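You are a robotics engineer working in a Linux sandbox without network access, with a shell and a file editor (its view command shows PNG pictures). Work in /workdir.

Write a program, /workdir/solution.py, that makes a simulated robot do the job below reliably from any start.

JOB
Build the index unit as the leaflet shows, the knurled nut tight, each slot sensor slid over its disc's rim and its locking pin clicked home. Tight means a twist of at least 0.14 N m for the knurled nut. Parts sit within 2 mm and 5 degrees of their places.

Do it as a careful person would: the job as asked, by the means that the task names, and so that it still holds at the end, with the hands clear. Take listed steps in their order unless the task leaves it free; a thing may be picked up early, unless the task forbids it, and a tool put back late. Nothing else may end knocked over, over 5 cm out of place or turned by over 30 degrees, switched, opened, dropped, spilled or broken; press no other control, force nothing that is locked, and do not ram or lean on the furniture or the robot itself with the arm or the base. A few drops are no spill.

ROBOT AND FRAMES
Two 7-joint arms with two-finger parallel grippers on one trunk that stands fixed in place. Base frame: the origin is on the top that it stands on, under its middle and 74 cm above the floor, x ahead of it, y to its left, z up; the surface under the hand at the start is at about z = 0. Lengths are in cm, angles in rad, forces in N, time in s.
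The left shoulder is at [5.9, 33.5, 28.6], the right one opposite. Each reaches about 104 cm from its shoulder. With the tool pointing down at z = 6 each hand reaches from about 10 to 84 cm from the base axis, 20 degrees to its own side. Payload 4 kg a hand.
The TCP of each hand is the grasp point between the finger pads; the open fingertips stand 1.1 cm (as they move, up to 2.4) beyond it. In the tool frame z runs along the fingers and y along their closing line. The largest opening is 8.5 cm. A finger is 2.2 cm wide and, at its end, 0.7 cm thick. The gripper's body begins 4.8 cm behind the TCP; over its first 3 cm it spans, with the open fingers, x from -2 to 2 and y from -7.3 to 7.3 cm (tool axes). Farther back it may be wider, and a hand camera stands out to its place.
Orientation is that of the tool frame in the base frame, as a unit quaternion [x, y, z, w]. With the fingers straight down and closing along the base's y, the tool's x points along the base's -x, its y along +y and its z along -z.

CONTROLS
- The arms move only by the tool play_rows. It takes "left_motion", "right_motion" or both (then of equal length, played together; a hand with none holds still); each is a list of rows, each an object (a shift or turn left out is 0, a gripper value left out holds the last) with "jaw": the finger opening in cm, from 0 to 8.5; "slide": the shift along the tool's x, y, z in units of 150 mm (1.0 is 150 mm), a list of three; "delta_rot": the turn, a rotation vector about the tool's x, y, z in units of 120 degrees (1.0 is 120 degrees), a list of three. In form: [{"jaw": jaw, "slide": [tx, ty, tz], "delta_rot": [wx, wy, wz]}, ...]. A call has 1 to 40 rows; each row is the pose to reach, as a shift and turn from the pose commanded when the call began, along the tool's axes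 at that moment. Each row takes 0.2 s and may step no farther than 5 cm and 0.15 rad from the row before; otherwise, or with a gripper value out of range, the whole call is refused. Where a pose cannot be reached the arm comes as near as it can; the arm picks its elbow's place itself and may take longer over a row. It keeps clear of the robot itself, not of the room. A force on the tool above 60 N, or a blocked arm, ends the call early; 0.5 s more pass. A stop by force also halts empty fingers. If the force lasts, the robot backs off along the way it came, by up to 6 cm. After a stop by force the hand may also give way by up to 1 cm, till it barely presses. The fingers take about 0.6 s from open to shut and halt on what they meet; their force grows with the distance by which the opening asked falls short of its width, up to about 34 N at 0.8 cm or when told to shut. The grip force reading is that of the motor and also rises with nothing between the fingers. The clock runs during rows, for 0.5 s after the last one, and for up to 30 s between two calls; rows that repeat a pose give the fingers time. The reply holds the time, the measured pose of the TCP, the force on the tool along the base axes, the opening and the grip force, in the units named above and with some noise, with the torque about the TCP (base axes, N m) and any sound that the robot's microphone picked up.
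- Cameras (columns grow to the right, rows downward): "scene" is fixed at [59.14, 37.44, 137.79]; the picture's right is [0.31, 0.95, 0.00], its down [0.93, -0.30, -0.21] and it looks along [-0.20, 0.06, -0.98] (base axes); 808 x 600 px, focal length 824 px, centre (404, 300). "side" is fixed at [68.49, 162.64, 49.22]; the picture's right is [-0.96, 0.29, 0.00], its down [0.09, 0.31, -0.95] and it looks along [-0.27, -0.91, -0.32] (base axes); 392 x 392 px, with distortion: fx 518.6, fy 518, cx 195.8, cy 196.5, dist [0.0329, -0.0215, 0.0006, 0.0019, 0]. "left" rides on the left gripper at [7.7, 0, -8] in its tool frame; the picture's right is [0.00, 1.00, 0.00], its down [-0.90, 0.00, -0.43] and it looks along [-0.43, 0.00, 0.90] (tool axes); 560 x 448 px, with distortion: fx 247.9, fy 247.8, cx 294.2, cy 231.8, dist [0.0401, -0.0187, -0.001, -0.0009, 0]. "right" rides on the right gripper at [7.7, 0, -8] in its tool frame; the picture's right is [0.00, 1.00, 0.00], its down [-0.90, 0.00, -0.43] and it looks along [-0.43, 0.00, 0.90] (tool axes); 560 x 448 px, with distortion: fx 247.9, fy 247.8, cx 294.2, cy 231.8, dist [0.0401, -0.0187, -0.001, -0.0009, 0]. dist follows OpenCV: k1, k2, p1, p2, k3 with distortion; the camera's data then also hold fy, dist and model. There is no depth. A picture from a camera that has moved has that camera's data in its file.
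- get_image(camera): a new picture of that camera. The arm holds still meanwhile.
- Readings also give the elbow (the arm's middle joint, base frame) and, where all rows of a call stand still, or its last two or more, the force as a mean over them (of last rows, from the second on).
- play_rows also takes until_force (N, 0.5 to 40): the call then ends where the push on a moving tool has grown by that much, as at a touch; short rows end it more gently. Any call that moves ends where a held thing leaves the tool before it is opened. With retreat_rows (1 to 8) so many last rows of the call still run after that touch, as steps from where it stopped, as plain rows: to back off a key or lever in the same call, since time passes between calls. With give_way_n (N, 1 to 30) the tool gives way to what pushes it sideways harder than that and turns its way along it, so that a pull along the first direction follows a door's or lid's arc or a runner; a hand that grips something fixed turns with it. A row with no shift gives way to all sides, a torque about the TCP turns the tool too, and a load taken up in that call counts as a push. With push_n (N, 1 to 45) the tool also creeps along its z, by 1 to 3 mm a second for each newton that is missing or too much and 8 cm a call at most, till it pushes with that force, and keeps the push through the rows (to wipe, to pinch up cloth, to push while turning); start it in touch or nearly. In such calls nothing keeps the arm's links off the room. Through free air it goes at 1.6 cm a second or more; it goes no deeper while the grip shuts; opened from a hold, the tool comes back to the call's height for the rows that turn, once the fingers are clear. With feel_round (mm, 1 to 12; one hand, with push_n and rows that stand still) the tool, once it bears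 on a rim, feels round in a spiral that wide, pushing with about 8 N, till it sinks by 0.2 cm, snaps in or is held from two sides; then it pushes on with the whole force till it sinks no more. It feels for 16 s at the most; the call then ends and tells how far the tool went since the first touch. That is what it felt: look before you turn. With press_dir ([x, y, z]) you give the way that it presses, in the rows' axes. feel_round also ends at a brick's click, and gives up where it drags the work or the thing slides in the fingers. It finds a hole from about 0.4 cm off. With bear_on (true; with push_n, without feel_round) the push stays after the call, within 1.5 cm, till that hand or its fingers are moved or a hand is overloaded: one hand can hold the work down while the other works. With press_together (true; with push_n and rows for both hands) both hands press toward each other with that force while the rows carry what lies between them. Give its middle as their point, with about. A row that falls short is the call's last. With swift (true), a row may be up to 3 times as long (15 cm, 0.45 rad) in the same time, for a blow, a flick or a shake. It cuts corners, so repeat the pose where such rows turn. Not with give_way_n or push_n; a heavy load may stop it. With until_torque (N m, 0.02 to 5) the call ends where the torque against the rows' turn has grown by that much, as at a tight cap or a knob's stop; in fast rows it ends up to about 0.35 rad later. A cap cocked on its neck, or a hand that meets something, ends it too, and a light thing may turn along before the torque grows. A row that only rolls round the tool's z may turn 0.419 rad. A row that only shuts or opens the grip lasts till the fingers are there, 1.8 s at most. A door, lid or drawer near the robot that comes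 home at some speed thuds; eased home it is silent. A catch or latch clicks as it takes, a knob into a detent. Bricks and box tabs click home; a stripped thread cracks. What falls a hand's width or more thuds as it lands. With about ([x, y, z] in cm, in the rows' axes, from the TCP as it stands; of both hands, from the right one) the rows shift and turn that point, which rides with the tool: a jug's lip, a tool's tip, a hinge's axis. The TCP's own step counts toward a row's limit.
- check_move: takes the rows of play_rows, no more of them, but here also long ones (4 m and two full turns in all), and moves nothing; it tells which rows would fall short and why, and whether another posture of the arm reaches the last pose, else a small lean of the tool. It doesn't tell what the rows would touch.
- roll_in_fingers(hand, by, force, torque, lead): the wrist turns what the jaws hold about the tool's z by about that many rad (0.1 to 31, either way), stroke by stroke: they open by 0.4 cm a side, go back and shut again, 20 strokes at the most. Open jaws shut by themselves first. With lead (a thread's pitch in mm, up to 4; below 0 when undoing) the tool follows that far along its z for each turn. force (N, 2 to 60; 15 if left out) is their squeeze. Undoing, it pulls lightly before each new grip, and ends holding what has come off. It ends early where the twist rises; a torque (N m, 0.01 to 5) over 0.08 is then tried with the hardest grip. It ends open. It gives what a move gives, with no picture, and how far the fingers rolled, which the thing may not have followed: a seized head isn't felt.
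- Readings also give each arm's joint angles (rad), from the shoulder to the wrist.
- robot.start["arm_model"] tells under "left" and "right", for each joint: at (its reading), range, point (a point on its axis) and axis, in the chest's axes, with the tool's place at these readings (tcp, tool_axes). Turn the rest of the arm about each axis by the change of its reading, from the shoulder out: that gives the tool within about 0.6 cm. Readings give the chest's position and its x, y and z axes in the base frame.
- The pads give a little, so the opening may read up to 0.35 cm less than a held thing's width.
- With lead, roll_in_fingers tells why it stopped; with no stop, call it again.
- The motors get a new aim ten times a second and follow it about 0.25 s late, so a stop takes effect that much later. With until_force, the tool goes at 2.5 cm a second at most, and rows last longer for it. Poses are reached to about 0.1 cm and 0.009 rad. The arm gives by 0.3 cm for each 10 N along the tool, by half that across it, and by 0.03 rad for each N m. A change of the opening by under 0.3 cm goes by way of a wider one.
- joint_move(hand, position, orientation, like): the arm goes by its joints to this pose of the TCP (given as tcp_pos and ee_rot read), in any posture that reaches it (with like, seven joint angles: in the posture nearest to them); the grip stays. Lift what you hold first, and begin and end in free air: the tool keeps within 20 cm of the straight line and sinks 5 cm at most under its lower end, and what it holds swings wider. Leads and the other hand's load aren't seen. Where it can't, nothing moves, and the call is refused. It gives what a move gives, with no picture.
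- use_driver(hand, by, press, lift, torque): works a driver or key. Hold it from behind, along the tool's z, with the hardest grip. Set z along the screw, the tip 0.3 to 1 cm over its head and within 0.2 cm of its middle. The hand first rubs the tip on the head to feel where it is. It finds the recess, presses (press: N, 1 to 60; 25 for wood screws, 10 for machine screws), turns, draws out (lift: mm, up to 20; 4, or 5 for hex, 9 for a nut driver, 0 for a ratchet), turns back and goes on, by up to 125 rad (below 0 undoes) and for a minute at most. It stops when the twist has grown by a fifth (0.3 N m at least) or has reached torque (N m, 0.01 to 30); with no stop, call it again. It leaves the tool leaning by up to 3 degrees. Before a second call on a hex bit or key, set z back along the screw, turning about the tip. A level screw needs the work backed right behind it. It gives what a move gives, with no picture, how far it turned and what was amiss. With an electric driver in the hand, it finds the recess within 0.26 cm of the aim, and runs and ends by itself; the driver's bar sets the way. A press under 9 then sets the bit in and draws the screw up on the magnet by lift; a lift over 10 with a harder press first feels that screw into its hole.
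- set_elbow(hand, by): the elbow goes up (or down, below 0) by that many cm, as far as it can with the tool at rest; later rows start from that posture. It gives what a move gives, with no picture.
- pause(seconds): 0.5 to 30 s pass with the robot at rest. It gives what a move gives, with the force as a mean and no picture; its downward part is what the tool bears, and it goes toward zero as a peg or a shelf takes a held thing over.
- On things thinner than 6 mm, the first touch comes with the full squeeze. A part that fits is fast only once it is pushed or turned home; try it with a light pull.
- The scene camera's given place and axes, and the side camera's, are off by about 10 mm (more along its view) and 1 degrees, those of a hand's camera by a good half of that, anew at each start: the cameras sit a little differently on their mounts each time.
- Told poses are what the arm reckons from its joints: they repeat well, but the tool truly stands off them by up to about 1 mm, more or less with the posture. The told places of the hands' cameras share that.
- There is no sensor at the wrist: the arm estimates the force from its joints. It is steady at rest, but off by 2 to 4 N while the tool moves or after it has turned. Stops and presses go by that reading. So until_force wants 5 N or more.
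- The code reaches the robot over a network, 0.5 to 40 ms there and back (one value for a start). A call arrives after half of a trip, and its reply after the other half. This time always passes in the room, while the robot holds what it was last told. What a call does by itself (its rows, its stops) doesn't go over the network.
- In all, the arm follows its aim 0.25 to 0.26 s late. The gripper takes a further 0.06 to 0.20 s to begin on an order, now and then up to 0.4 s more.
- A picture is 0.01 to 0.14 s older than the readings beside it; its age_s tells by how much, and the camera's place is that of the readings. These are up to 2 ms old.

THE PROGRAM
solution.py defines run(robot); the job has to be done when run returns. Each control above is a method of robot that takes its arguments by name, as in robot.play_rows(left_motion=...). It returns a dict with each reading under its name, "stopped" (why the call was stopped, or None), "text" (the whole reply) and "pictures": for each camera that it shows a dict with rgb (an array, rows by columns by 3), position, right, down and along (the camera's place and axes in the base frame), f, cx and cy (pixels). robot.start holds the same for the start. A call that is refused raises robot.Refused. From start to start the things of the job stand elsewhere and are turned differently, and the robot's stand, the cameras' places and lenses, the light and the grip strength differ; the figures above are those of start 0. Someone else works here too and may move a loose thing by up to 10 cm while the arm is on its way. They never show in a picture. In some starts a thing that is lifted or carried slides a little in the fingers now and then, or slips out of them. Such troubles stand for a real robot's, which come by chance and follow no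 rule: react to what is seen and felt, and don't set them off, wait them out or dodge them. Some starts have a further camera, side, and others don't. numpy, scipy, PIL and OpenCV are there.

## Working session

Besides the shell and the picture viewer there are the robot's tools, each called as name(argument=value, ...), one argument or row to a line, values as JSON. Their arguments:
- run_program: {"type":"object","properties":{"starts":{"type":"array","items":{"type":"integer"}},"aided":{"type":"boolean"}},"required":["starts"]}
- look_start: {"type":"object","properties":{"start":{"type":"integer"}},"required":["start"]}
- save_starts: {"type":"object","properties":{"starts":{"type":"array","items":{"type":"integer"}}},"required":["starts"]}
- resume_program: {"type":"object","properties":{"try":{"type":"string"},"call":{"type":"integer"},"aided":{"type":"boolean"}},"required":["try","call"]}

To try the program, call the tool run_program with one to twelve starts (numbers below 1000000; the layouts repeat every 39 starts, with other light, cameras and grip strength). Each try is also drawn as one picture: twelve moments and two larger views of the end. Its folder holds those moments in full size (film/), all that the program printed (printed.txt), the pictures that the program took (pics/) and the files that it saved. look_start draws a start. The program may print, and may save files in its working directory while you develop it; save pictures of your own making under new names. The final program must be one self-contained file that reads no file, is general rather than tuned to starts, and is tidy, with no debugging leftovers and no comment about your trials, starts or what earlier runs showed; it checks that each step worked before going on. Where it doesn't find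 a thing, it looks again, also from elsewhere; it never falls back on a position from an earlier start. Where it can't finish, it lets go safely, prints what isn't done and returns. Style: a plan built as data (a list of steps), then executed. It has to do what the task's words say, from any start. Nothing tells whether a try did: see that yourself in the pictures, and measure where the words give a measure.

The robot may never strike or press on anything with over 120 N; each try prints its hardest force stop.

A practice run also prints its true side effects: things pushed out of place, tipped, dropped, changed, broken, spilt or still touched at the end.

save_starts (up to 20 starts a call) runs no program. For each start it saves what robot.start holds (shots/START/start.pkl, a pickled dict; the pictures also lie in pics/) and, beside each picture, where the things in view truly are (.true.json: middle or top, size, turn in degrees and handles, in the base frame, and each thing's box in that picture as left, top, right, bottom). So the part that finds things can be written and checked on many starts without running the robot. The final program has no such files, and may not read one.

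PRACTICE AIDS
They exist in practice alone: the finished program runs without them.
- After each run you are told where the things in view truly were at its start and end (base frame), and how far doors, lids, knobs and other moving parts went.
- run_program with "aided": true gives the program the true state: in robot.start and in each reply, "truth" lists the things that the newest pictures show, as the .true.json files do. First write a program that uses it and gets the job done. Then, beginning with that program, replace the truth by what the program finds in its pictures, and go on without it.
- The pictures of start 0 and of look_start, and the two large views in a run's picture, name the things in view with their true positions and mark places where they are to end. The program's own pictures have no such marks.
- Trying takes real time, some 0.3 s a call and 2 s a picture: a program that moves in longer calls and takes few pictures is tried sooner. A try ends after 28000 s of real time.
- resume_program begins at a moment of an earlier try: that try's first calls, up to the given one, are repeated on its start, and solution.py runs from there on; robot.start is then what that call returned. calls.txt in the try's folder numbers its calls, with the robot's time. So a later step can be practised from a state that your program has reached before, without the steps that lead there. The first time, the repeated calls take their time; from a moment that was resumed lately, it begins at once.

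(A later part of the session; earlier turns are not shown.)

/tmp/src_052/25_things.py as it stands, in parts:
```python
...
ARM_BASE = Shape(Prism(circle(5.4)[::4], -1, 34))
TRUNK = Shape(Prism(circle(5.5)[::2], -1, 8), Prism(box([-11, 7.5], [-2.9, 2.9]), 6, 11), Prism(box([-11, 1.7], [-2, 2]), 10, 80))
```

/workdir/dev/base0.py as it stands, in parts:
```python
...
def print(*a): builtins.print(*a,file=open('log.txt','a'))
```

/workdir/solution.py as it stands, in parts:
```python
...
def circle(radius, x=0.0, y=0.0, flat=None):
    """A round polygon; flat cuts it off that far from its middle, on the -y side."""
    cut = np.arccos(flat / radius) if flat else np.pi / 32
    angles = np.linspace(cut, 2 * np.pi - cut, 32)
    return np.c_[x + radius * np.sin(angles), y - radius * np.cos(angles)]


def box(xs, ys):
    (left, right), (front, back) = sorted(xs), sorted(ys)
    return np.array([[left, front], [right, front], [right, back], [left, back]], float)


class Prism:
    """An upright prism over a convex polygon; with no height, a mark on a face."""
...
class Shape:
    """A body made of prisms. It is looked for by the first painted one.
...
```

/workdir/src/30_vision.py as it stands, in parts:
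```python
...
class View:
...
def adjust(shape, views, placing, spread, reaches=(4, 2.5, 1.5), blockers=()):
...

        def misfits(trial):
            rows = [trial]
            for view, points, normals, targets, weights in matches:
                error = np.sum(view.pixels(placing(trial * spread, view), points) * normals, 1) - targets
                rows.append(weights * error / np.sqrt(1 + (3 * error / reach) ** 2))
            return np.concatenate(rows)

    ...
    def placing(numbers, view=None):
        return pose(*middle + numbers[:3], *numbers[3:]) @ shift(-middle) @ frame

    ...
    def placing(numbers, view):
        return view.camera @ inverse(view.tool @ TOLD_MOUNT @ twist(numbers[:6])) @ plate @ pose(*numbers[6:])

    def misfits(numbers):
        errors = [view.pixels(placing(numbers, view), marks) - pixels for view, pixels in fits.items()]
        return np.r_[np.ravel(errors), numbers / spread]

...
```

```bash
cd /workdir && tail -n +301 src/70_job.py
```

```text
        self.bench.travel(raised(place, 1.5) @ inverse(self.hold))
        self.bench.load = self.bench.load[:0]

    def check_hold(self, part):
        """Sees how the part sits in the fingers by now."""
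        if self.arm.jaw() < 0.3:
            raise Trouble(f'the {part.name} slipped out')
        self.hold = held_pose(part.shape, self.hold, self.bench.view(), part.width > 2 * PAD)

    def lower(self, place, height, force):
        """Lowers the held part from that height till it bears; tells how far above the place it stays."""
        tool = place @ inverse(self.hold)
        self.arm.line(raised(tool, height), 0.5)
        self.arm.line(raised(tool, -0.2 - force / 20), 0.15, until_force=force)
        return self.arm.tool()[2, 3] - tool[2, 3]

    def set_down(self, part, place):
        self.carry(part, place)
        self.check_hold(part)
        self.lower(place, 0.6, 6)

    def put_back(self, part, home):
        """Sets the held part down where it came from, else on a free place, else right under the hand."""
        arm = self.arm
        for place in [home] + self.rests(part, [home]):
            with suppress(OutOfReach):
                if np.isfinite(self.rest_strain(part, place @ inverse(self.hold), arm.jaw())):
                    return self.set_down(part, place)
        arm.line(raised(arm.aim, -part.shape.heights(arm.aim @ self.hold).min()), 0.3, until_force=7)

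    def let_go(self, part):
        arm, bench = self.arm, self.bench
        if self.hold is not None:
            bench.things[part.name] = part.shape, arm.tool() @ self.hold
        self.hold, bench.load = None, bench.load[:0]
        arm.line(arm.tool())
        arm.grip(min(max(part.width, arm.jaw()) + 1, 8.5))
        arm.lift(max(part.shape.heights(bench.frame(part.name)).max() + 5 - arm.aim[2, 3], 1))

    def tries(self, part):
        """Small shifts and turns with which to feel for the way in."""
        turns = [side * angle for angle in range(12, 181, 12) for side in (1, -1)] * (part.kind == 'keyed')
        shifts, turns = [shift(nudge) for nudge in NUDGES], [pose(yaw=angle) for angle in turns]
        return shifts[:1] + turns[:2] + shifts[:5] + turns[2:] + shifts[5:]

    def insert(self, part, seat):
        arm, gap = self.arm, part.entry
        self.carry(part, raised(seat, part.entry))
        for attempt in self.tries(part):
            if np.isinf(self.bench.strain(seat @ attempt @ inverse(self.hold), part.width, [gap + 0.3])):
                continue
            self.check_hold(part)
            arm.sounds = ''
            gap = self.lower(seat @ attempt, gap + 0.3, part.push)
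            if 'snap' in arm.sounds if part.kind == 'pin' else gap < 0.45:
                break
            arm.lift(1 if part.kind == 'pin' else 0.5)
        else:
            raise Trouble(f'the {part.name} did not go in')
        if part.kind == 'keyed':
            self.flat += heading(attempt[:, 0])
        elif part.kind == 'pin':
            self.lower(seat @ attempt, gap, part.push)
        elif part.kind == 'nut':
            arm.line(raised(arm.aim, -0.4))
            arm.turn(seat[:, 3], -STROKE, PITCH * STROKE / 360)

    def slide_in(self, part, seat):
        """Feels a rail with the sensor's foot, then for the channel beside it, and slides the sensor to the stop."""
        arm, behind = self.arm, seat @ pose(RUN_IN)
        self.carry(part, raised(behind, part.entry))
        self.check_hold(part)
        rail = self.lower(behind @ pose(y=0.4), part.entry + 0.3, part.push)
        for yaw, y in grid([0, 1.5, -1.5], [0, 0.07, -0.07, 0.14, -0.14, 0.21, -0.21]):
            arm.lift(0.3)
            gap = self.lower(behind @ pose(y=y, yaw=yaw), rail + 0.3, part.push)
            if gap < rail - 0.11:
                break
        else:
            raise Trouble(f'the {part.name} did not drop into its channel')
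        in_channel = pose(0, y, gap - 0.08, yaw) @ inverse(self.hold)
        arm.line(behind @ in_channel)
        arm.line(seat @ pose(-0.2) @ in_channel, 0.2, until_force=18)
        if (inverse(seat) @ arm.tool() @ self.hold)[0, 3] > 0.35:
            arm.line(behind @ in_channel, 0.3)
            raise Trouble(f'the {part.name} did not slide home')

    def move(self, part):
        """Takes the part to its seat, or only to where it can be gripped better; tells whether it sits."""
        bench, views = self.bench, self.search(part)
        if apart(bench.frame(part.name), self.plate() @ part.seat) < 0.3 and lean(bench.frame(part.name)) < 5:
            return True
        if self.follow_neighbours(part, views):
            views = self.search(part)
        grip, place, seated = self.plan_move(part)
        deliver = self.set_down if not seated else self.slide_in if part.kind == 'sensor' else self.insert
        try:
            home = self.pick(part, grip, views)
            try:
                deliver(part, place)
            except Trouble:
                if self.arm.jaw() > 0.3:
                    self.put_back(part, home)
                raise
        except Trouble:
            self.let_go(part)
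            raise
        self.let_go(part)
        bench.things[part.name] = part.shape, place
        return seated and bench.sits_square(part.name, bench.view())

    def fit(self, name):
        if not any(self.move(PART[name]) for _ in range(5)):
            raise Trouble(f'no grip takes the {name} to its place')
        self.loose.discard(name)


# --------------------------------------------------------------------- job

class Builder(Handler):
    """The steps of the job."""

    def make_room(self):
        for arm, height in (self.arm, SURVEY_HEIGHT), (self.idle_arm, 40):
            arm.line(raised(arm.aim, height - arm.aim[2, 3]))
        at = self.idle_arm.chain.at
        if not self.idle_arm.sweep(np.array([at[0], -0.3, 0, 1.7, 0, 1.74, at[6]])):
            raise Trouble('the idle arm did not get out of the way')

    def look_around(self):
        self.bench.get_bearings(FINDING_ORDER)

    def views_round(self, height):
        """Views of the axis from all sides, with the fingertips at that height."""
        self.arm.grip(6)
        return [self.bench.view_from(self.over_nut(height, 6, wound)) for wound in range(-144, 145, 72)]

    def find_flat(self):
        seat, views = self.plate() @ PART['shaft'].seat, self.views_round(6.5)
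        self.flat = heading((inverse(seat) @ find_turn(SHAFT, settle(SHAFT, seat, views, rise=0.3), views))[:, 0])

    def over_nut(self, height, jaw, wound=STROKE / 2):
        """The tool's pose on the axis with the fingertips at that height above the plate's foot."""
        point = apply(self.plate(), [0, 0, height + fingertip(jaw)])
        return tool_pose(point, self.bench.easy_yaw(point) + wound)

    def hover(self, tool, jaw):
        """Brings the open hand to just above that pose on the axis; on the axis it only rolls."""
        arm = self.arm
        if np.hypot(*(arm.aim - tool)[:2, 3]) < 0.7 and slant(arm.aim) < 3:
            arm.line(raised(arm.aim, tool[2, 3] + 2.5 - arm.aim[2, 3]))
            arm.turn(arm.aim[:, 3], self.wound(tool) - self.wound(arm.aim), pace=20)
            arm.lift_elbow()
        else:
            self.bench.travel(raised(tool, 4))
        arm.line(raised(tool, 2.5), jaw=jaw)

    def turn_nut(self, height, angle, push):
        """One stroke with the fingers round the nut, whose foot is at that height."""
        arm, nut = self.arm, PART['nut']
        start = self.over_nut(height + nut.grip, nut.width, -angle / 2)
        self.hover(start, 6)
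        arm.line(start, 1, until_force=10)
        arm.grip(0)
        if abs(arm.jaw() - nut.width) < 0.4:
            arm.line(raised(start, -push / 20))
            arm.turn(start[:, 3], angle, -PITCH * angle / 360 * (push > 0))
            arm.line(raised(arm.aim, push / 20))
        arm.grip(6)
        arm.line(raised(arm.aim, 2.5))

    def nut_gap(self):
        """Feels how far the nut stands above its seat."""
        top = self.over_nut(NUT_HOME + NUT.height, PRESS_JAW)
        self.hover(top, PRESS_JAW)
        self.arm.line(raised(top, -0.8), 0.12, until_force=8)
        gap = self.arm.tool()[2, 3] - top[2, 3]
        self.arm.line(raised(top, 2))
        return gap

    def run_nut_down(self):
        """Turns the nut till it sinks no more. The push keeps the shaft from turning along."""
        gap, lead = self.nut_gap(), PITCH * STROKE / 360
        while True:
            for left in np.arange(max(gap, 0), -lead, -lead):
                self.turn_nut(NUT_HOME + max(left, 0), -STROKE, 8)
            before, gap = gap, self.nut_gap()
            if before - gap < lead / 2:
                break
        if abs(gap) > 0.3:
            raise Trouble('the nut does not run down its thread')
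        self.bench.things['nut'] = NUT, self.plate() @ pose(z=NUT_HOME)

    def notch_angle(self):
        seat, views = self.plate() @ PART['home disc'].seat, self.views_round(15.5)
        others = self.bench.others('home disc')
        frame = find_notch(settle(HOME_DISC, seat, views, others, rise=0.3), views, others)
        return heading((inverse(seat) @ frame)[:, 0])

    def tighten_nut(self):
        """Pressing on the nut brakes the shaft in its bearing, while the fingertips turn the nut.

        The brake holds more than the twist that is asked for, so the nut is tight once it drags the discs along."""
        arm, top = self.arm, self.over_nut(NUT_HOME + NUT.height, PRESS_JAW)
        before = self.notch_angle()
        self.hover(top, PRESS_JAW)
        arm.line(raised(top, 0.3))
        idle, lead, presses = arm.reading('contact_force')[2], np.array([0, 0, -1.0]), []
        for angle in 0, 0, 0, 20, 40, 60, 80:
            steady = arm.line(shift(lead) @ turned(top, top[:, 3], -angle), 0.25)
            presses.append(arm.reading('contact_force')[2] - idle)
            lead += np.r_[(top - arm.tool())[:2, 3] / 2, (presses[-1] - NUT_PRESS) / 25] if steady else [0, 0, 0.1]
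            lead = np.clip(lead, [-0.5, -0.5, -2.8], 0.5)
            if arm.jaw() > PRESS_JAW + 0.6:
                break
        arm.lift(2 - lead[2], 0.3)
        if np.median(presses) < NUT_PRESS - 4 or wrap(before - self.notch_angle()) < 30:
            self.turn_nut(NUT_HOME, -90, 8)
            raise Trouble('the nut did not drag the braked shaft along')

    def aim_notch(self, tolerance, share):
        """Turns the stack by that share of the notch's error; a disc may also be off within its bore's play."""
        for _ in range(5):
            angle = self.notch_angle()
            if abs(angle) < tolerance:
                return
            self.turn_nut(NUT_HOME, -share * angle, 0)
        raise Trouble('the notch does not face the stripe')

    def inspect(self, *names):
        """Looks at these parts from all sides, and fits again any that is no longer in its place."""
        views = self.views_round(17)
        for name in names:
            if sum(self.bench.shows(name, view) for view in views) < 2:
                self.loose.add(name)
            if name in self.loose:
                self.fit(name)

    def withdraw(self):
        self.arm.lift(SURVEY_HEIGHT - self.arm.aim[2, 3], 2)


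PLAN = [
    ('make room', Builder.make_room),
    ('find the parts', Builder.look_around),
    ('put the bearing into its housing', Builder.fit, 'bearing'),
    ('put the shaft into the bearing', Builder.fit, 'shaft'),
    ("find the shaft's flat", Builder.find_flat),
    ('put the pulley on the shaft', Builder.fit, 'pulley'),
    ('put the slotted disc on the shaft', Builder.fit, 'slotted disc'),
    ('put the spacer on the shaft', Builder.fit, 'spacer'),
    ('put the home disc on the shaft', Builder.fit, 'home disc'),
    ('set the nut on the thread', Builder.fit, 'nut'),
    ('run the nut down', Builder.run_nut_down),
    ('tighten the nut', Builder.tighten_nut),
    ('turn the notch toward the stripe', Builder.aim_notch, 2, 1),
    ('slide the short sensor in', Builder.fit, 'short sensor'),
    ('slide the tall sensor in', Builder.fit, 'tall sensor'),
    ('pin the short sensor', Builder.fit, 'first pin'),
    ('pin the tall sensor', Builder.fit, 'second pin'),
    ('check the notch', Builder.aim_notch, 3.5, 0.6),
    ('check the sensors and pins', Builder.inspect, 'short sensor', 'tall sensor', 'first pin', 'second pin'),
    ('take the hand away', Builder.withdraw)]


def carry_out(builder, step, arguments):
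    """Tries a step till it works."""
    for _ in range(ATTEMPTS):
        try:
            return step(builder, *arguments)
        except Trouble as trouble:
            last = trouble
    raise Stuck(last)


def run(robot):
    builder = Builder(robot)
    for number, (_, step, *arguments) in enumerate(PLAN):
        try:
            carry_out(builder, step, arguments)
        except Stuck as reason:
            with suppress(Trouble):
                builder.withdraw()
            print(f'Stopped, since {reason}. Not done:', '; '.join(title for title, *_ in PLAN[number:]))
            return
    print('The index unit is built.')
```

```bash
cd /workdir && python3 - <<'E'
p='src/25_things.py'; s=open(p).read()
s=s.replace("""TRUNK = Shape(Prism(circle(5.5)[::2], -1, 8), Prism(box([-11, 7.5], [-2.9, 2.9]), 6, 11), Prism(box([-11, 1.7], [-2, 2]), 10, 80))""",
"""TRUNK = Shape(Prism(circle(5.5)[::2], -1, 8), Prism(box([-11, 7.5], [-2.9, 2.9]), 6, 11),
              Prism(box([-11, 1.7], [-2, 2]), 10, 80))""")
open(p,'w').write(s)
p='src/30_vision.py'; s=open(p).read()
s=s.replace("def misfits(trial):\n            rows = [trial]","def misfits(guess):\n            rows = [guess]").replace("placing(trial * spread, view)","placing(guess * spread, view)")
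open(p,'w').write(s)
E
grep -n trial src/*.py; dev/build.sh final; awk 'length>120{print FILENAME": "FNR": "length}' solution.py; python3 -m pyflakes solution.py 2>&1 | head; python3 -c "
print([(s, s%39) for s in (120,121,122,123,126,142,151,155)])"
```

```text
1641 solution.py
python3.13: No module named pyflakes
[(120, 3), (121, 4), (122, 5), (123, 6), (126, 9), (142, 25), (151, 34), (155, 38)]
```

run_program(
  starts=[120,121,122,123,126,142,151,155],
)

```text
start 120: the program ran to its end; ended at 1096 s after 545 calls; force stops 0; side effects: none; picture: runs/053_start120/film.png
truly, at the start (base frame, cm): ball bearing middle [47.9, 54.5, 0.8], turned 54.0 degrees; index shaft middle [26.5, 45.4, 4.1], turned 14.0 degrees; timing pulley middle [29.3, 57.4, 0.9], turned -60.0 degrees; slotted disc middle [58.1, 53.0, 0.6], turned -161.0 degrees; spacer ring middle [34.5, 44.7, 0.5], turned 173.0 degrees; home disc middle [41.6, 50.4, 0.6], turned -65.0 degrees; short slot sensor middle [27.9, 32.3, 2.8], turned 21.0 degrees; tall slot sensor middle [33.7, 53.9, 3.9], turned -122.0 degrees; knurled nut middle [43.1, 67.9, 0.7], turned 162.0 degrees; locking pin middle [21.6, 40.1, 1.8], turned -79.0 degrees; locking pin middle [20.0, 21.6, 1.8], turned -169.0 degrees; shaft board middle [32.2, 22.3, 1.1], turned -135.0 degrees; index unit leaflet middle [60.8, 26.1, 13.3], turned -143.0 degrees
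truly, at the end (base frame, cm): ball bearing middle [43.1, 40.3, 2.5], turned 26.0 degrees; index shaft middle [43.1, 40.3, 5.9], turned -134.0 degrees; timing pulley middle [43.1, 40.3, 5.0], turned -134.0 degrees; slotted disc middle [43.1, 40.3, 6.5], turned -134.0 degrees; spacer ring middle [43.1, 40.3, 7.5], turned 74.0 degrees; home disc middle [43.1, 40.3, 8.6], turned -134.0 degrees; short slot sensor middle [39.8, 37.0, 4.0], turned -135.0 degrees; tall slot sensor middle [46.5, 43.7, 5.1], turned 45.0 degrees; knurled nut middle [43.1, 40.3, 9.9], turned 154.0 degrees; locking pin middle [47.4, 44.6, 2.2], turned -64.0 degrees; locking pin middle [38.8, 36.0, 2.2], turned 87.0 degrees; index unit leaflet middle [60.8, 26.1, 13.3], turned -143.0 degrees; shaft board middle [32.2, 22.3, 1.1], turned -135.0 degrees
The index unit is built.

start 121: the program ran to its end; ended at 1100 s after 544 calls; force stops 0; side effects: none; picture: runs/053_start121/film.png
truly, at the start (base frame, cm): ball bearing middle [31.4, 56.9, 0.8], turned 57.0 degrees; index shaft middle [26.3, 53.8, 4.1], turned -122.0 degrees; timing pulley middle [50.1, 36.4, 0.9], turned 57.0 degrees; slotted disc middle [38.6, 48.8, 0.6], turned 56.0 degrees; spacer ring middle [50.0, 66.2, 0.5], turned -15.0 degrees; home disc middle [42.8, 61.3, 0.6], turned 51.0 degrees; short slot sensor middle [21.5, 40.5, 2.8], turned -4.0 degrees; tall slot sensor middle [34.7, 40.9, 3.9], turned -5.0 degrees; knurled nut middle [57.7, 47.8, 0.7], turned 11.0 degrees; locking pin middle [31.5, 30.4, 1.8], turned 97.0 degrees; locking pin middle [28.1, 28.2, 1.8], turned 160.0 degrees; shaft board middle [32.2, 22.3, 1.1], turned -135.0 degrees; index unit leaflet middle [58.9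, 24.1, 13.3], turned -138.0 degrees
truly, at the end (base frame, cm): ball bearing middle [43.2, 40.3, 2.5], turned 26.0 degrees; index shaft middle [43.2, 40.3, 5.9], turned -135.0 degrees; timing pulley middle [43.2, 40.3, 5.0], turned -139.0 degrees; slotted disc middle [43.2, 40.3, 6.5], turned -139.0 degrees; spacer ring middle [43.2, 40.3, 7.5], turned 7.0 degrees; home disc middle [43.2, 40.3, 8.6], turned -134.0 degrees; short slot sensor middle [39.8, 37.0, 4.0], turned -135.0 degrees; tall slot sensor middle [46.5, 43.6, 5.1], turned 45.0 degrees; knurled nut middle [43.2, 40.3, 9.9], turned 165.0 degrees; locking pin middle [38.8, 36.0, 2.2], turned 96.0 degrees; locking pin middle [47.4, 44.6, 2.2], turned -139.0 degrees; index unit leaflet middle [58.9, 24.1, 13.3], turned -138.0 degrees; shaft board middle [32.2, 22.3, 1.1], turned -135.0 degrees
The index unit is built.

start 122: the program ran to its end; ended at 1525 s after 681 calls; force stops 0; side effects: none; picture: runs/053_start122/film.png
truly, at the start (base frame, cm): ball bearing middle [44.2, 61.1, 0.8], turned -169.0 degrees; index shaft middle [42.7, 47.9, 4.1], turned 50.0 degrees; timing pulley middle [46.9, 36.1, 0.9], turned -19.0 degrees; slotted disc middle [33.8, 57.8, 0.6], turned 86.0 degrees; spacer ring middle [47.3, 69.1, 0.5], turned -106.0 degrees; home disc middle [55.4, 52.0, 0.6], turned -21.0 degrees; short slot sensor middle [28.1, 51.9, 2.8], turned 60.0 degrees; tall slot sensor middle [29.4, 36.0, 3.9], turned -62.0 degrees; knurled nut middle [38.3, 45.7, 0.7], turned 33.0 degrees; locking pin middle [31.9, 39.5, 1.8], turned 36.0 degrees; locking pin middle [16.8, 23.4, 1.8], turned 73.0 degrees; index unit leaflet middle [52.0, 19.4, 13.3], turned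 -132.0 degrees; shaft board middle [32.2, 22.3, 1.1], turned -135.0 degrees
truly, at the end (base frame, cm): ball bearing middle [43.1, 40.3, 2.5], turned 16.0 degrees; index shaft middle [43.1, 40.3, 5.9], turned -135.0 degrees; timing pulley middle [43.1, 40.2, 5.0], turned -135.0 degrees; slotted disc middle [43.1, 40.2, 6.5], turned -135.0 degrees; spacer ring middle [43.2, 40.3, 7.5], turned 22.0 degrees; home disc middle [43.2, 40.3, 8.6], turned -135.0 degrees; short slot sensor middle [39.8, 37.0, 4.0], turned -135.0 degrees; tall slot sensor middle [46.5, 43.7, 5.1], turned 46.0 degrees; knurled nut middle [43.1, 40.3, 9.9], turned -140.0 degrees; locking pin middle [38.8, 36.0, 2.2], turned 111.0 degrees; locking pin middle [47.5, 44.6, 2.2], turned 148.0 degrees; index unit leaflet middle [52.0, 19.4, 13.3], turned -132.0 degrees; shaft board middle [32.2, 22.3, 1.1], turned -135.0 degrees
The index unit is built.

start 123: the program ran to its end; ended at 1063 s after 547 calls; force stops 0; side effects: none; picture: runs/053_start123/film.png
truly, at the start (base frame, cm): ball bearing middle [58.8, 73.0, 0.8], turned -42.0 degrees; index shaft middle [38.3, 37.4, 4.1], turned -9.0 degrees; timing pulley middle [64.2, 62.3, 0.9], turned -6.0 degrees; slotted disc middle [50.0, 57.4, 0.6], turned -76.0 degrees; spacer ring middle [45.9, 68.2, 0.5], turned 109.0 degrees; home disc middle [43.0, 62.8, 0.6], turned 44.0 degrees; short slot sensor middle [20.6, 34.5, 2.8], turned -43.0 degrees; tall slot sensor middle [22.5, 43.9, 3.9], turned -166.0 degrees; knurled nut middle [53.3, 64.7, 0.7], turned -7.0 degrees; locking pin middle [54.9, 41.1, 1.8], turned -50.0 degrees; locking pin middle [39.9, 52.8, 1.8], turned -159.0 degrees; shaft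 board middle [39.2, 29.4, 1.1], turned -135.0 degrees; index unit leaflet middle [62.0, 26.3, 13.3], turned -131.0 degrees
truly, at the end (base frame, cm): ball bearing middle [50.2, 47.4, 2.5], turned -68.0 degrees; index shaft middle [50.2, 47.4, 5.9], turned -135.0 degrees; timing pulley middle [50.2, 47.4, 5.0], turned -133.0 degrees; slotted disc middle [50.2, 47.4, 6.5], turned -134.0 degrees; spacer ring middle [50.2, 47.4, 7.5], turned -69.0 degrees; home disc middle [50.2, 47.4, 8.6], turned -135.0 degrees; short slot sensor middle [46.8, 44.0, 4.0], turned -135.0 degrees; tall slot sensor middle [53.5, 50.8, 5.1], turned 45.0 degrees; knurled nut middle [50.2, 47.4, 9.9], turned -36.0 degrees; locking pin middle [54.5, 51.7, 2.2], turned 99.0 degrees; locking pin middle [45.9, 43.1, 2.2], turned -146.0 degrees; index unit leaflet middle [62.0, 26.3, 13.3], turned -131.0 degrees; shaft board middle [39.2, 29.4, 1.1], turned -135.0 degrees
The index unit is built.

start 126: the program ran to its end; ended at 1958 s after 922 calls; force stops 0; side effects: none; picture: runs/053_start126/film.png
truly, at the start (base frame, cm): ball bearing middle [34.1, 58.7, 0.8], turned 117.0 degrees; index shaft middle [35.3, 19.6, 4.1], turned -93.0 degrees; timing pulley middle [47.1, 69.3, 0.9], turned -38.0 degrees; slotted disc middle [65.9, 59.7, 0.6], turned 138.0 degrees; spacer ring middle [41.3, 56.8, 0.5], turned 129.0 degrees; home disc middle [62.4, 47.7, 0.6], turned 145.0 degrees; short slot sensor middle [18.6, 40.4, 2.8], turned -141.0 degrees; tall slot sensor middle [33.0, 48.9, 3.9], turned -40.0 degrees; knurled nut middle [39.8, 66.4, 0.7], turned 165.0 degrees; locking pin middle [31.0, 43.2, 1.8], turned -56.0 degrees; locking pin middle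 [35.4, 36.3, 1.8], turned 33.0 degrees; shaft board middle [39.2, 29.4, 1.1], turned -135.0 degrees; index unit leaflet middle [64.3, 26.1, 13.3], turned -138.0 degrees
truly, at the end (base frame, cm): ball bearing middle [50.2, 47.4, 2.5], turned 85.0 degrees; index shaft middle [50.2, 47.4, 5.9], turned -135.0 degrees; timing pulley middle [50.2, 47.4, 5.0], turned -135.0 degrees; slotted disc middle [50.3, 47.4, 6.5], turned -138.0 degrees; spacer ring middle [50.3, 47.4, 7.5], turned 158.0 degrees; home disc middle [50.2, 47.4, 8.6], turned -136.0 degrees; short slot sensor middle [46.8, 44.1, 4.0], turned -134.0 degrees; tall slot sensor middle [53.5, 50.8, 5.1], turned 45.0 degrees; knurled nut middle [50.2, 47.4, 9.9], turned -35.0 degrees; locking pin middle [45.9, 43.1, 2.2], turned 4.0 degrees; locking pin middle [54.5, 51.7, 2.2], turned 78.0 degrees; index unit leaflet middle [64.3, 26.1, 13.3], turned -138.0 degrees; shaft board middle [39.2, 29.4, 1.1], turned -135.0 degrees
The index unit is built.

start 142: the program ran to its end; ended at 1634 s after 750 calls; force stops 0; side effects: none; picture: runs/053_start142/film.png
truly, at the start (base frame, cm): ball bearing middle [48.2, 57.3, 0.8], turned 12.0 degrees; index shaft middle [30.8, 30.8, 4.1], turned 108.0 degrees; timing pulley middle [22.9, 46.3, 0.9], turned -156.0 degrees; slotted disc middle [56.3, 50.1, 0.6], turned -100.0 degrees; spacer ring middle [30.3, 48.7, 0.5], turned -89.0 degrees; home disc middle [34.9, 58.7, 0.6], turned -112.0 degrees; short slot sensor middle [30.9, 40.8, 2.8], turned -177.0 degrees; tall slot sensor middle [38.7, 45.9, 3.9], turned -79.0 degrees; knurled nut middle [42.9, 54.0, 0.7], turned -67.0 degrees; locking pin middle [39.7, 28.7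, 1.8], turned -80.0 degrees; locking pin middle [16.1, 25.2, 1.8], turned 36.0 degrees; shaft board middle [32.2, 22.3, 1.1], turned -135.0 degrees; index unit leaflet middle [57.1, 22.2, 13.3], turned -130.0 degrees
truly, at the end (base frame, cm): ball bearing middle [43.1, 40.3, 2.5], turned -20.0 degrees; index shaft middle [43.1, 40.3, 5.9], turned -134.0 degrees; timing pulley middle [43.1, 40.3, 5.0], turned -134.0 degrees; slotted disc middle [43.1, 40.3, 6.5], turned -136.0 degrees; spacer ring middle [43.2, 40.3, 7.5], turned 2.0 degrees; home disc middle [43.2, 40.3, 8.6], turned -134.0 degrees; short slot sensor middle [39.8, 37.0, 4.0], turned -135.0 degrees; tall slot sensor middle [46.5, 43.7, 5.1], turned 45.0 degrees; knurled nut middle [43.1, 40.3, 9.9], turned 144.0 degrees; locking pin middle [38.8, 36.0, 2.2], turned -94.0 degrees; locking pin middle [47.4, 44.6, 2.2], turned 111.0 degrees; index unit leaflet middle [57.1, 22.2, 13.3], turned -130.0 degrees; shaft board middle [32.2, 22.3, 1.1], turned -135.0 degrees
The index unit is built.

start 151: the program ran to its end; ended at 1074 s after 539 calls; force stops 0; side effects: none; picture: runs/053_start151/film.png
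truly, at the start (base frame, cm): ball bearing middle [60.3, 44.1, 0.8], turned 128.0 degrees; index shaft middle [36.5, 43.8, 4.1], turned 76.0 degrees; timing pulley middle [70.3, 60.0, 0.9], turned 139.0 degrees; slotted disc middle [66.7, 53.6, 0.6], turned 36.0 degrees; spacer ring middle [59.1, 62.3, 0.5], turned 164.0 degrees; home disc middle [47.7, 61.8, 0.6], turned -111.0 degrees; short slot sensor middle [23.4, 34.6, 2.8], turned -133.0 degrees; tall slot sensor middle [24.9, 52.1, 3.9], turned 6.0 degrees; knurled nut middle [40.8, 67.6, 0.7], turned -85.0 degrees; locking pin middle [31.3, 41.8, 1.8], turned 76.0 degrees; locking pin middle [35.2, 38.6, 1.8], turned 177.0 degrees; shaft board middle [39.2, 29.3, 1.1], turned -135.0 degrees; index unit leaflet middle [67.8, 30.5, 13.3], turned -139.0 degrees
truly, at the end (base frame, cm): ball bearing middle [50.2, 47.4, 2.5], turned 114.0 degrees; index shaft middle [50.2, 47.4, 5.9], turned -136.0 degrees; timing pulley middle [50.3, 47.4, 5.0], turned -137.0 degrees; slotted disc middle [50.2, 47.4, 6.5], turned -137.0 degrees; spacer ring middle [50.3, 47.4, 7.5], turned -81.0 degrees; home disc middle [50.3, 47.4, 8.6], turned -135.0 degrees; short slot sensor middle [46.9, 44.0, 4.0], turned -135.0 degrees; tall slot sensor middle [53.6, 50.7, 5.1], turned 45.0 degrees; knurled nut middle [50.2, 47.4, 9.9], turned 167.0 degrees; locking pin middle [45.9, 43.1, 2.2], turned 61.0 degrees; locking pin middle [54.5, 51.7, 2.2], turned -153.0 degrees; index unit leaflet middle [67.8, 30.5, 13.3], turned -139.0 degrees; shaft board middle [39.2, 29.3, 1.1], turned -135.0 degrees
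The index unit is built.

start 155: the program ran to its end; ended at 1071 s after 540 calls; force stops 0; side effects: none; picture: runs/053_start155/film.png
truly, at the start (base frame, cm): ball bearing middle [52.3, 53.4, 0.8], turned 121.0 degrees; index shaft middle [41.1, 31.6, 4.1], turned -153.0 degrees; timing pulley middle [32.8, 51.9, 0.9], turned -57.0 degrees; slotted disc middle [38.3, 63.1, 0.6], turned 84.0 degrees; spacer ring middle [33.1, 41.1, 0.5], turned -16.0 degrees; home disc middle [63.6, 52.8, 0.6], turned -36.0 degrees; short slot sensor middle [20.3, 40.7, 2.8], turned 36.0 degrees; tall slot sensor middle [20.3, 21.9, 3.9], turned -151.0 degrees; knurled nut middle [57.2, 58.0, 0.7], turned 89.0 degrees; locking pin middle [48.5, 32.7, 1.8], turned -58.0 degrees; locking pin middle [46.4, 49.3, 1.8], turned -17.0 degrees; index unit leaflet middle [57.9, 21.9, 13.3], turned -135.0 degrees; shaft board middle [32.2, 22.3, 1.1], turned -135.0 degrees
truly, at the end (base frame, cm): ball bearing middle [43.1, 40.3, 2.5], turned 95.0 degrees; index shaft middle [43.1, 40.3, 5.9], turned -132.0 degrees; timing pulley middle [43.1, 40.3, 5.0], turned -134.0 degrees; slotted disc middle [43.2, 40.3, 6.5], turned -134.0 degrees; spacer ring middle [43.2, 40.4, 7.5], turned -41.0 degrees; home disc middle [43.1, 40.4, 8.6], turned -134.0 degrees; short slot sensor middle [39.8, 37.0, 4.0], turned -135.0 degrees; tall slot sensor middle [46.4, 43.7, 5.1], turned 45.0 degrees; knurled nut middle [43.1, 40.3, 9.9], turned -166.0 degrees; locking pin middle [38.8, 36.0, 2.2], turned 2.0 degrees; locking pin middle [47.4, 44.6, 2.2], turned -77.0 degrees; index unit leaflet middle [57.9, 21.9, 13.3], turned -135.0 degrees; shaft board middle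 [32.2, 22.3, 1.1], turned -135.0 degrees
The index unit is built.
```

View /workdir/runs/053_start126/film.png

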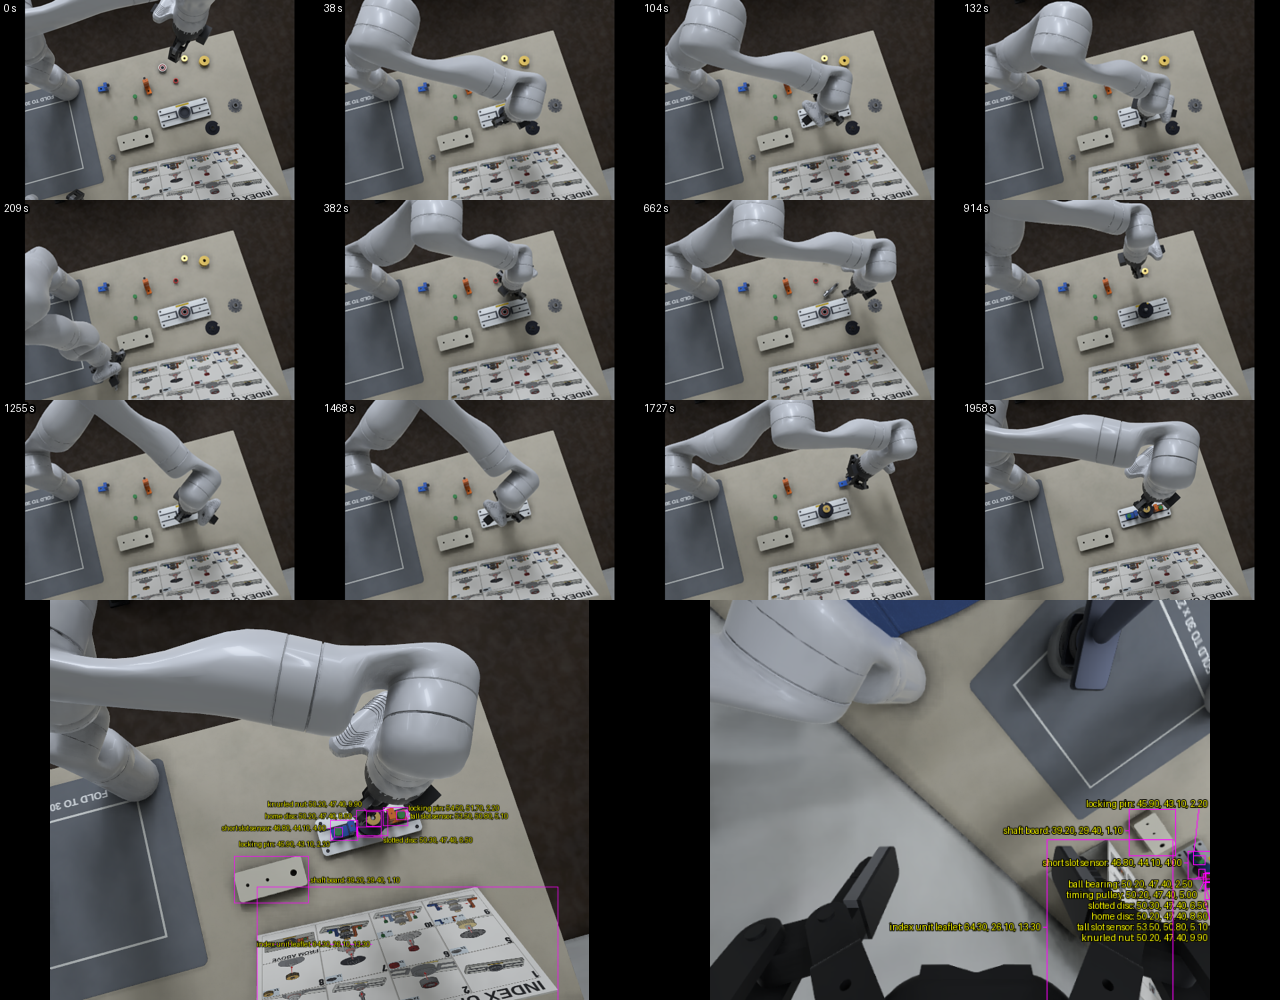

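```bash
cd /workdir && cp -r src /tmp/src_053 && cp solution.py /tmp/solution_053.py; ls runs/053_start126; for r in runs/053_*; do echo "== $r: $(cat $r/printed.txt | tail -1)"; grep -n -i -E "held thing|thud|crack|refus|overload" $r/calls.txt | cut -c1-220; echo "snaps: $(grep -c -i snap $r/calls.txt)"; done; cat dev/sum.sh
```

```text
calls.txt
film
film.png
pics
printed.txt
solution.py
== runs/053_start120: The index unit is built.
snaps: 0
== runs/053_start121: The index unit is built.
snaps: 0
== runs/053_start122: The index unit is built.
snaps: 0
== runs/053_start123: The index unit is built.
snaps: 0
== runs/053_start126: The index unit is built.
snaps: 0
== runs/053_start142: The index unit is built.
snaps: 0
== runs/053_start151: The index unit is built.
snaps: 0
== runs/053_start155: The index unit is built.
snaps: 0
#!/bin/bash
cd /workdir; date
for d in runs/$1_*; do echo "== ${d#runs/} $(tail -1 $d/log.txt) nut $(grep '  nut_gap' $d/log.txt | sed -E 's/ *nut_gap (\S+).*rel ([0-9]+).*/\1:\2/' | tr '\n' ' ')> $(grep -o 'rel [0-9.]* index' $d/log.txt | tail -1 | cut -d' ' -f2)"
awk '/^STEP/{s=$2" "$3} /TROUBLE|RELAY|OUT |  SHORT |Traceback|Error/{sub(/the arm was stopped on its way.*left the tool.*/,"SLIP"); sub(/plan_move.*RELAY.*/,"R"); sub(/TROUBLE /,""); gsub(/  +/," "); printf "%s:%s; ", s, substr($0,1,70); n=1} END{if(n)print ""}' $d/log.txt; done
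```

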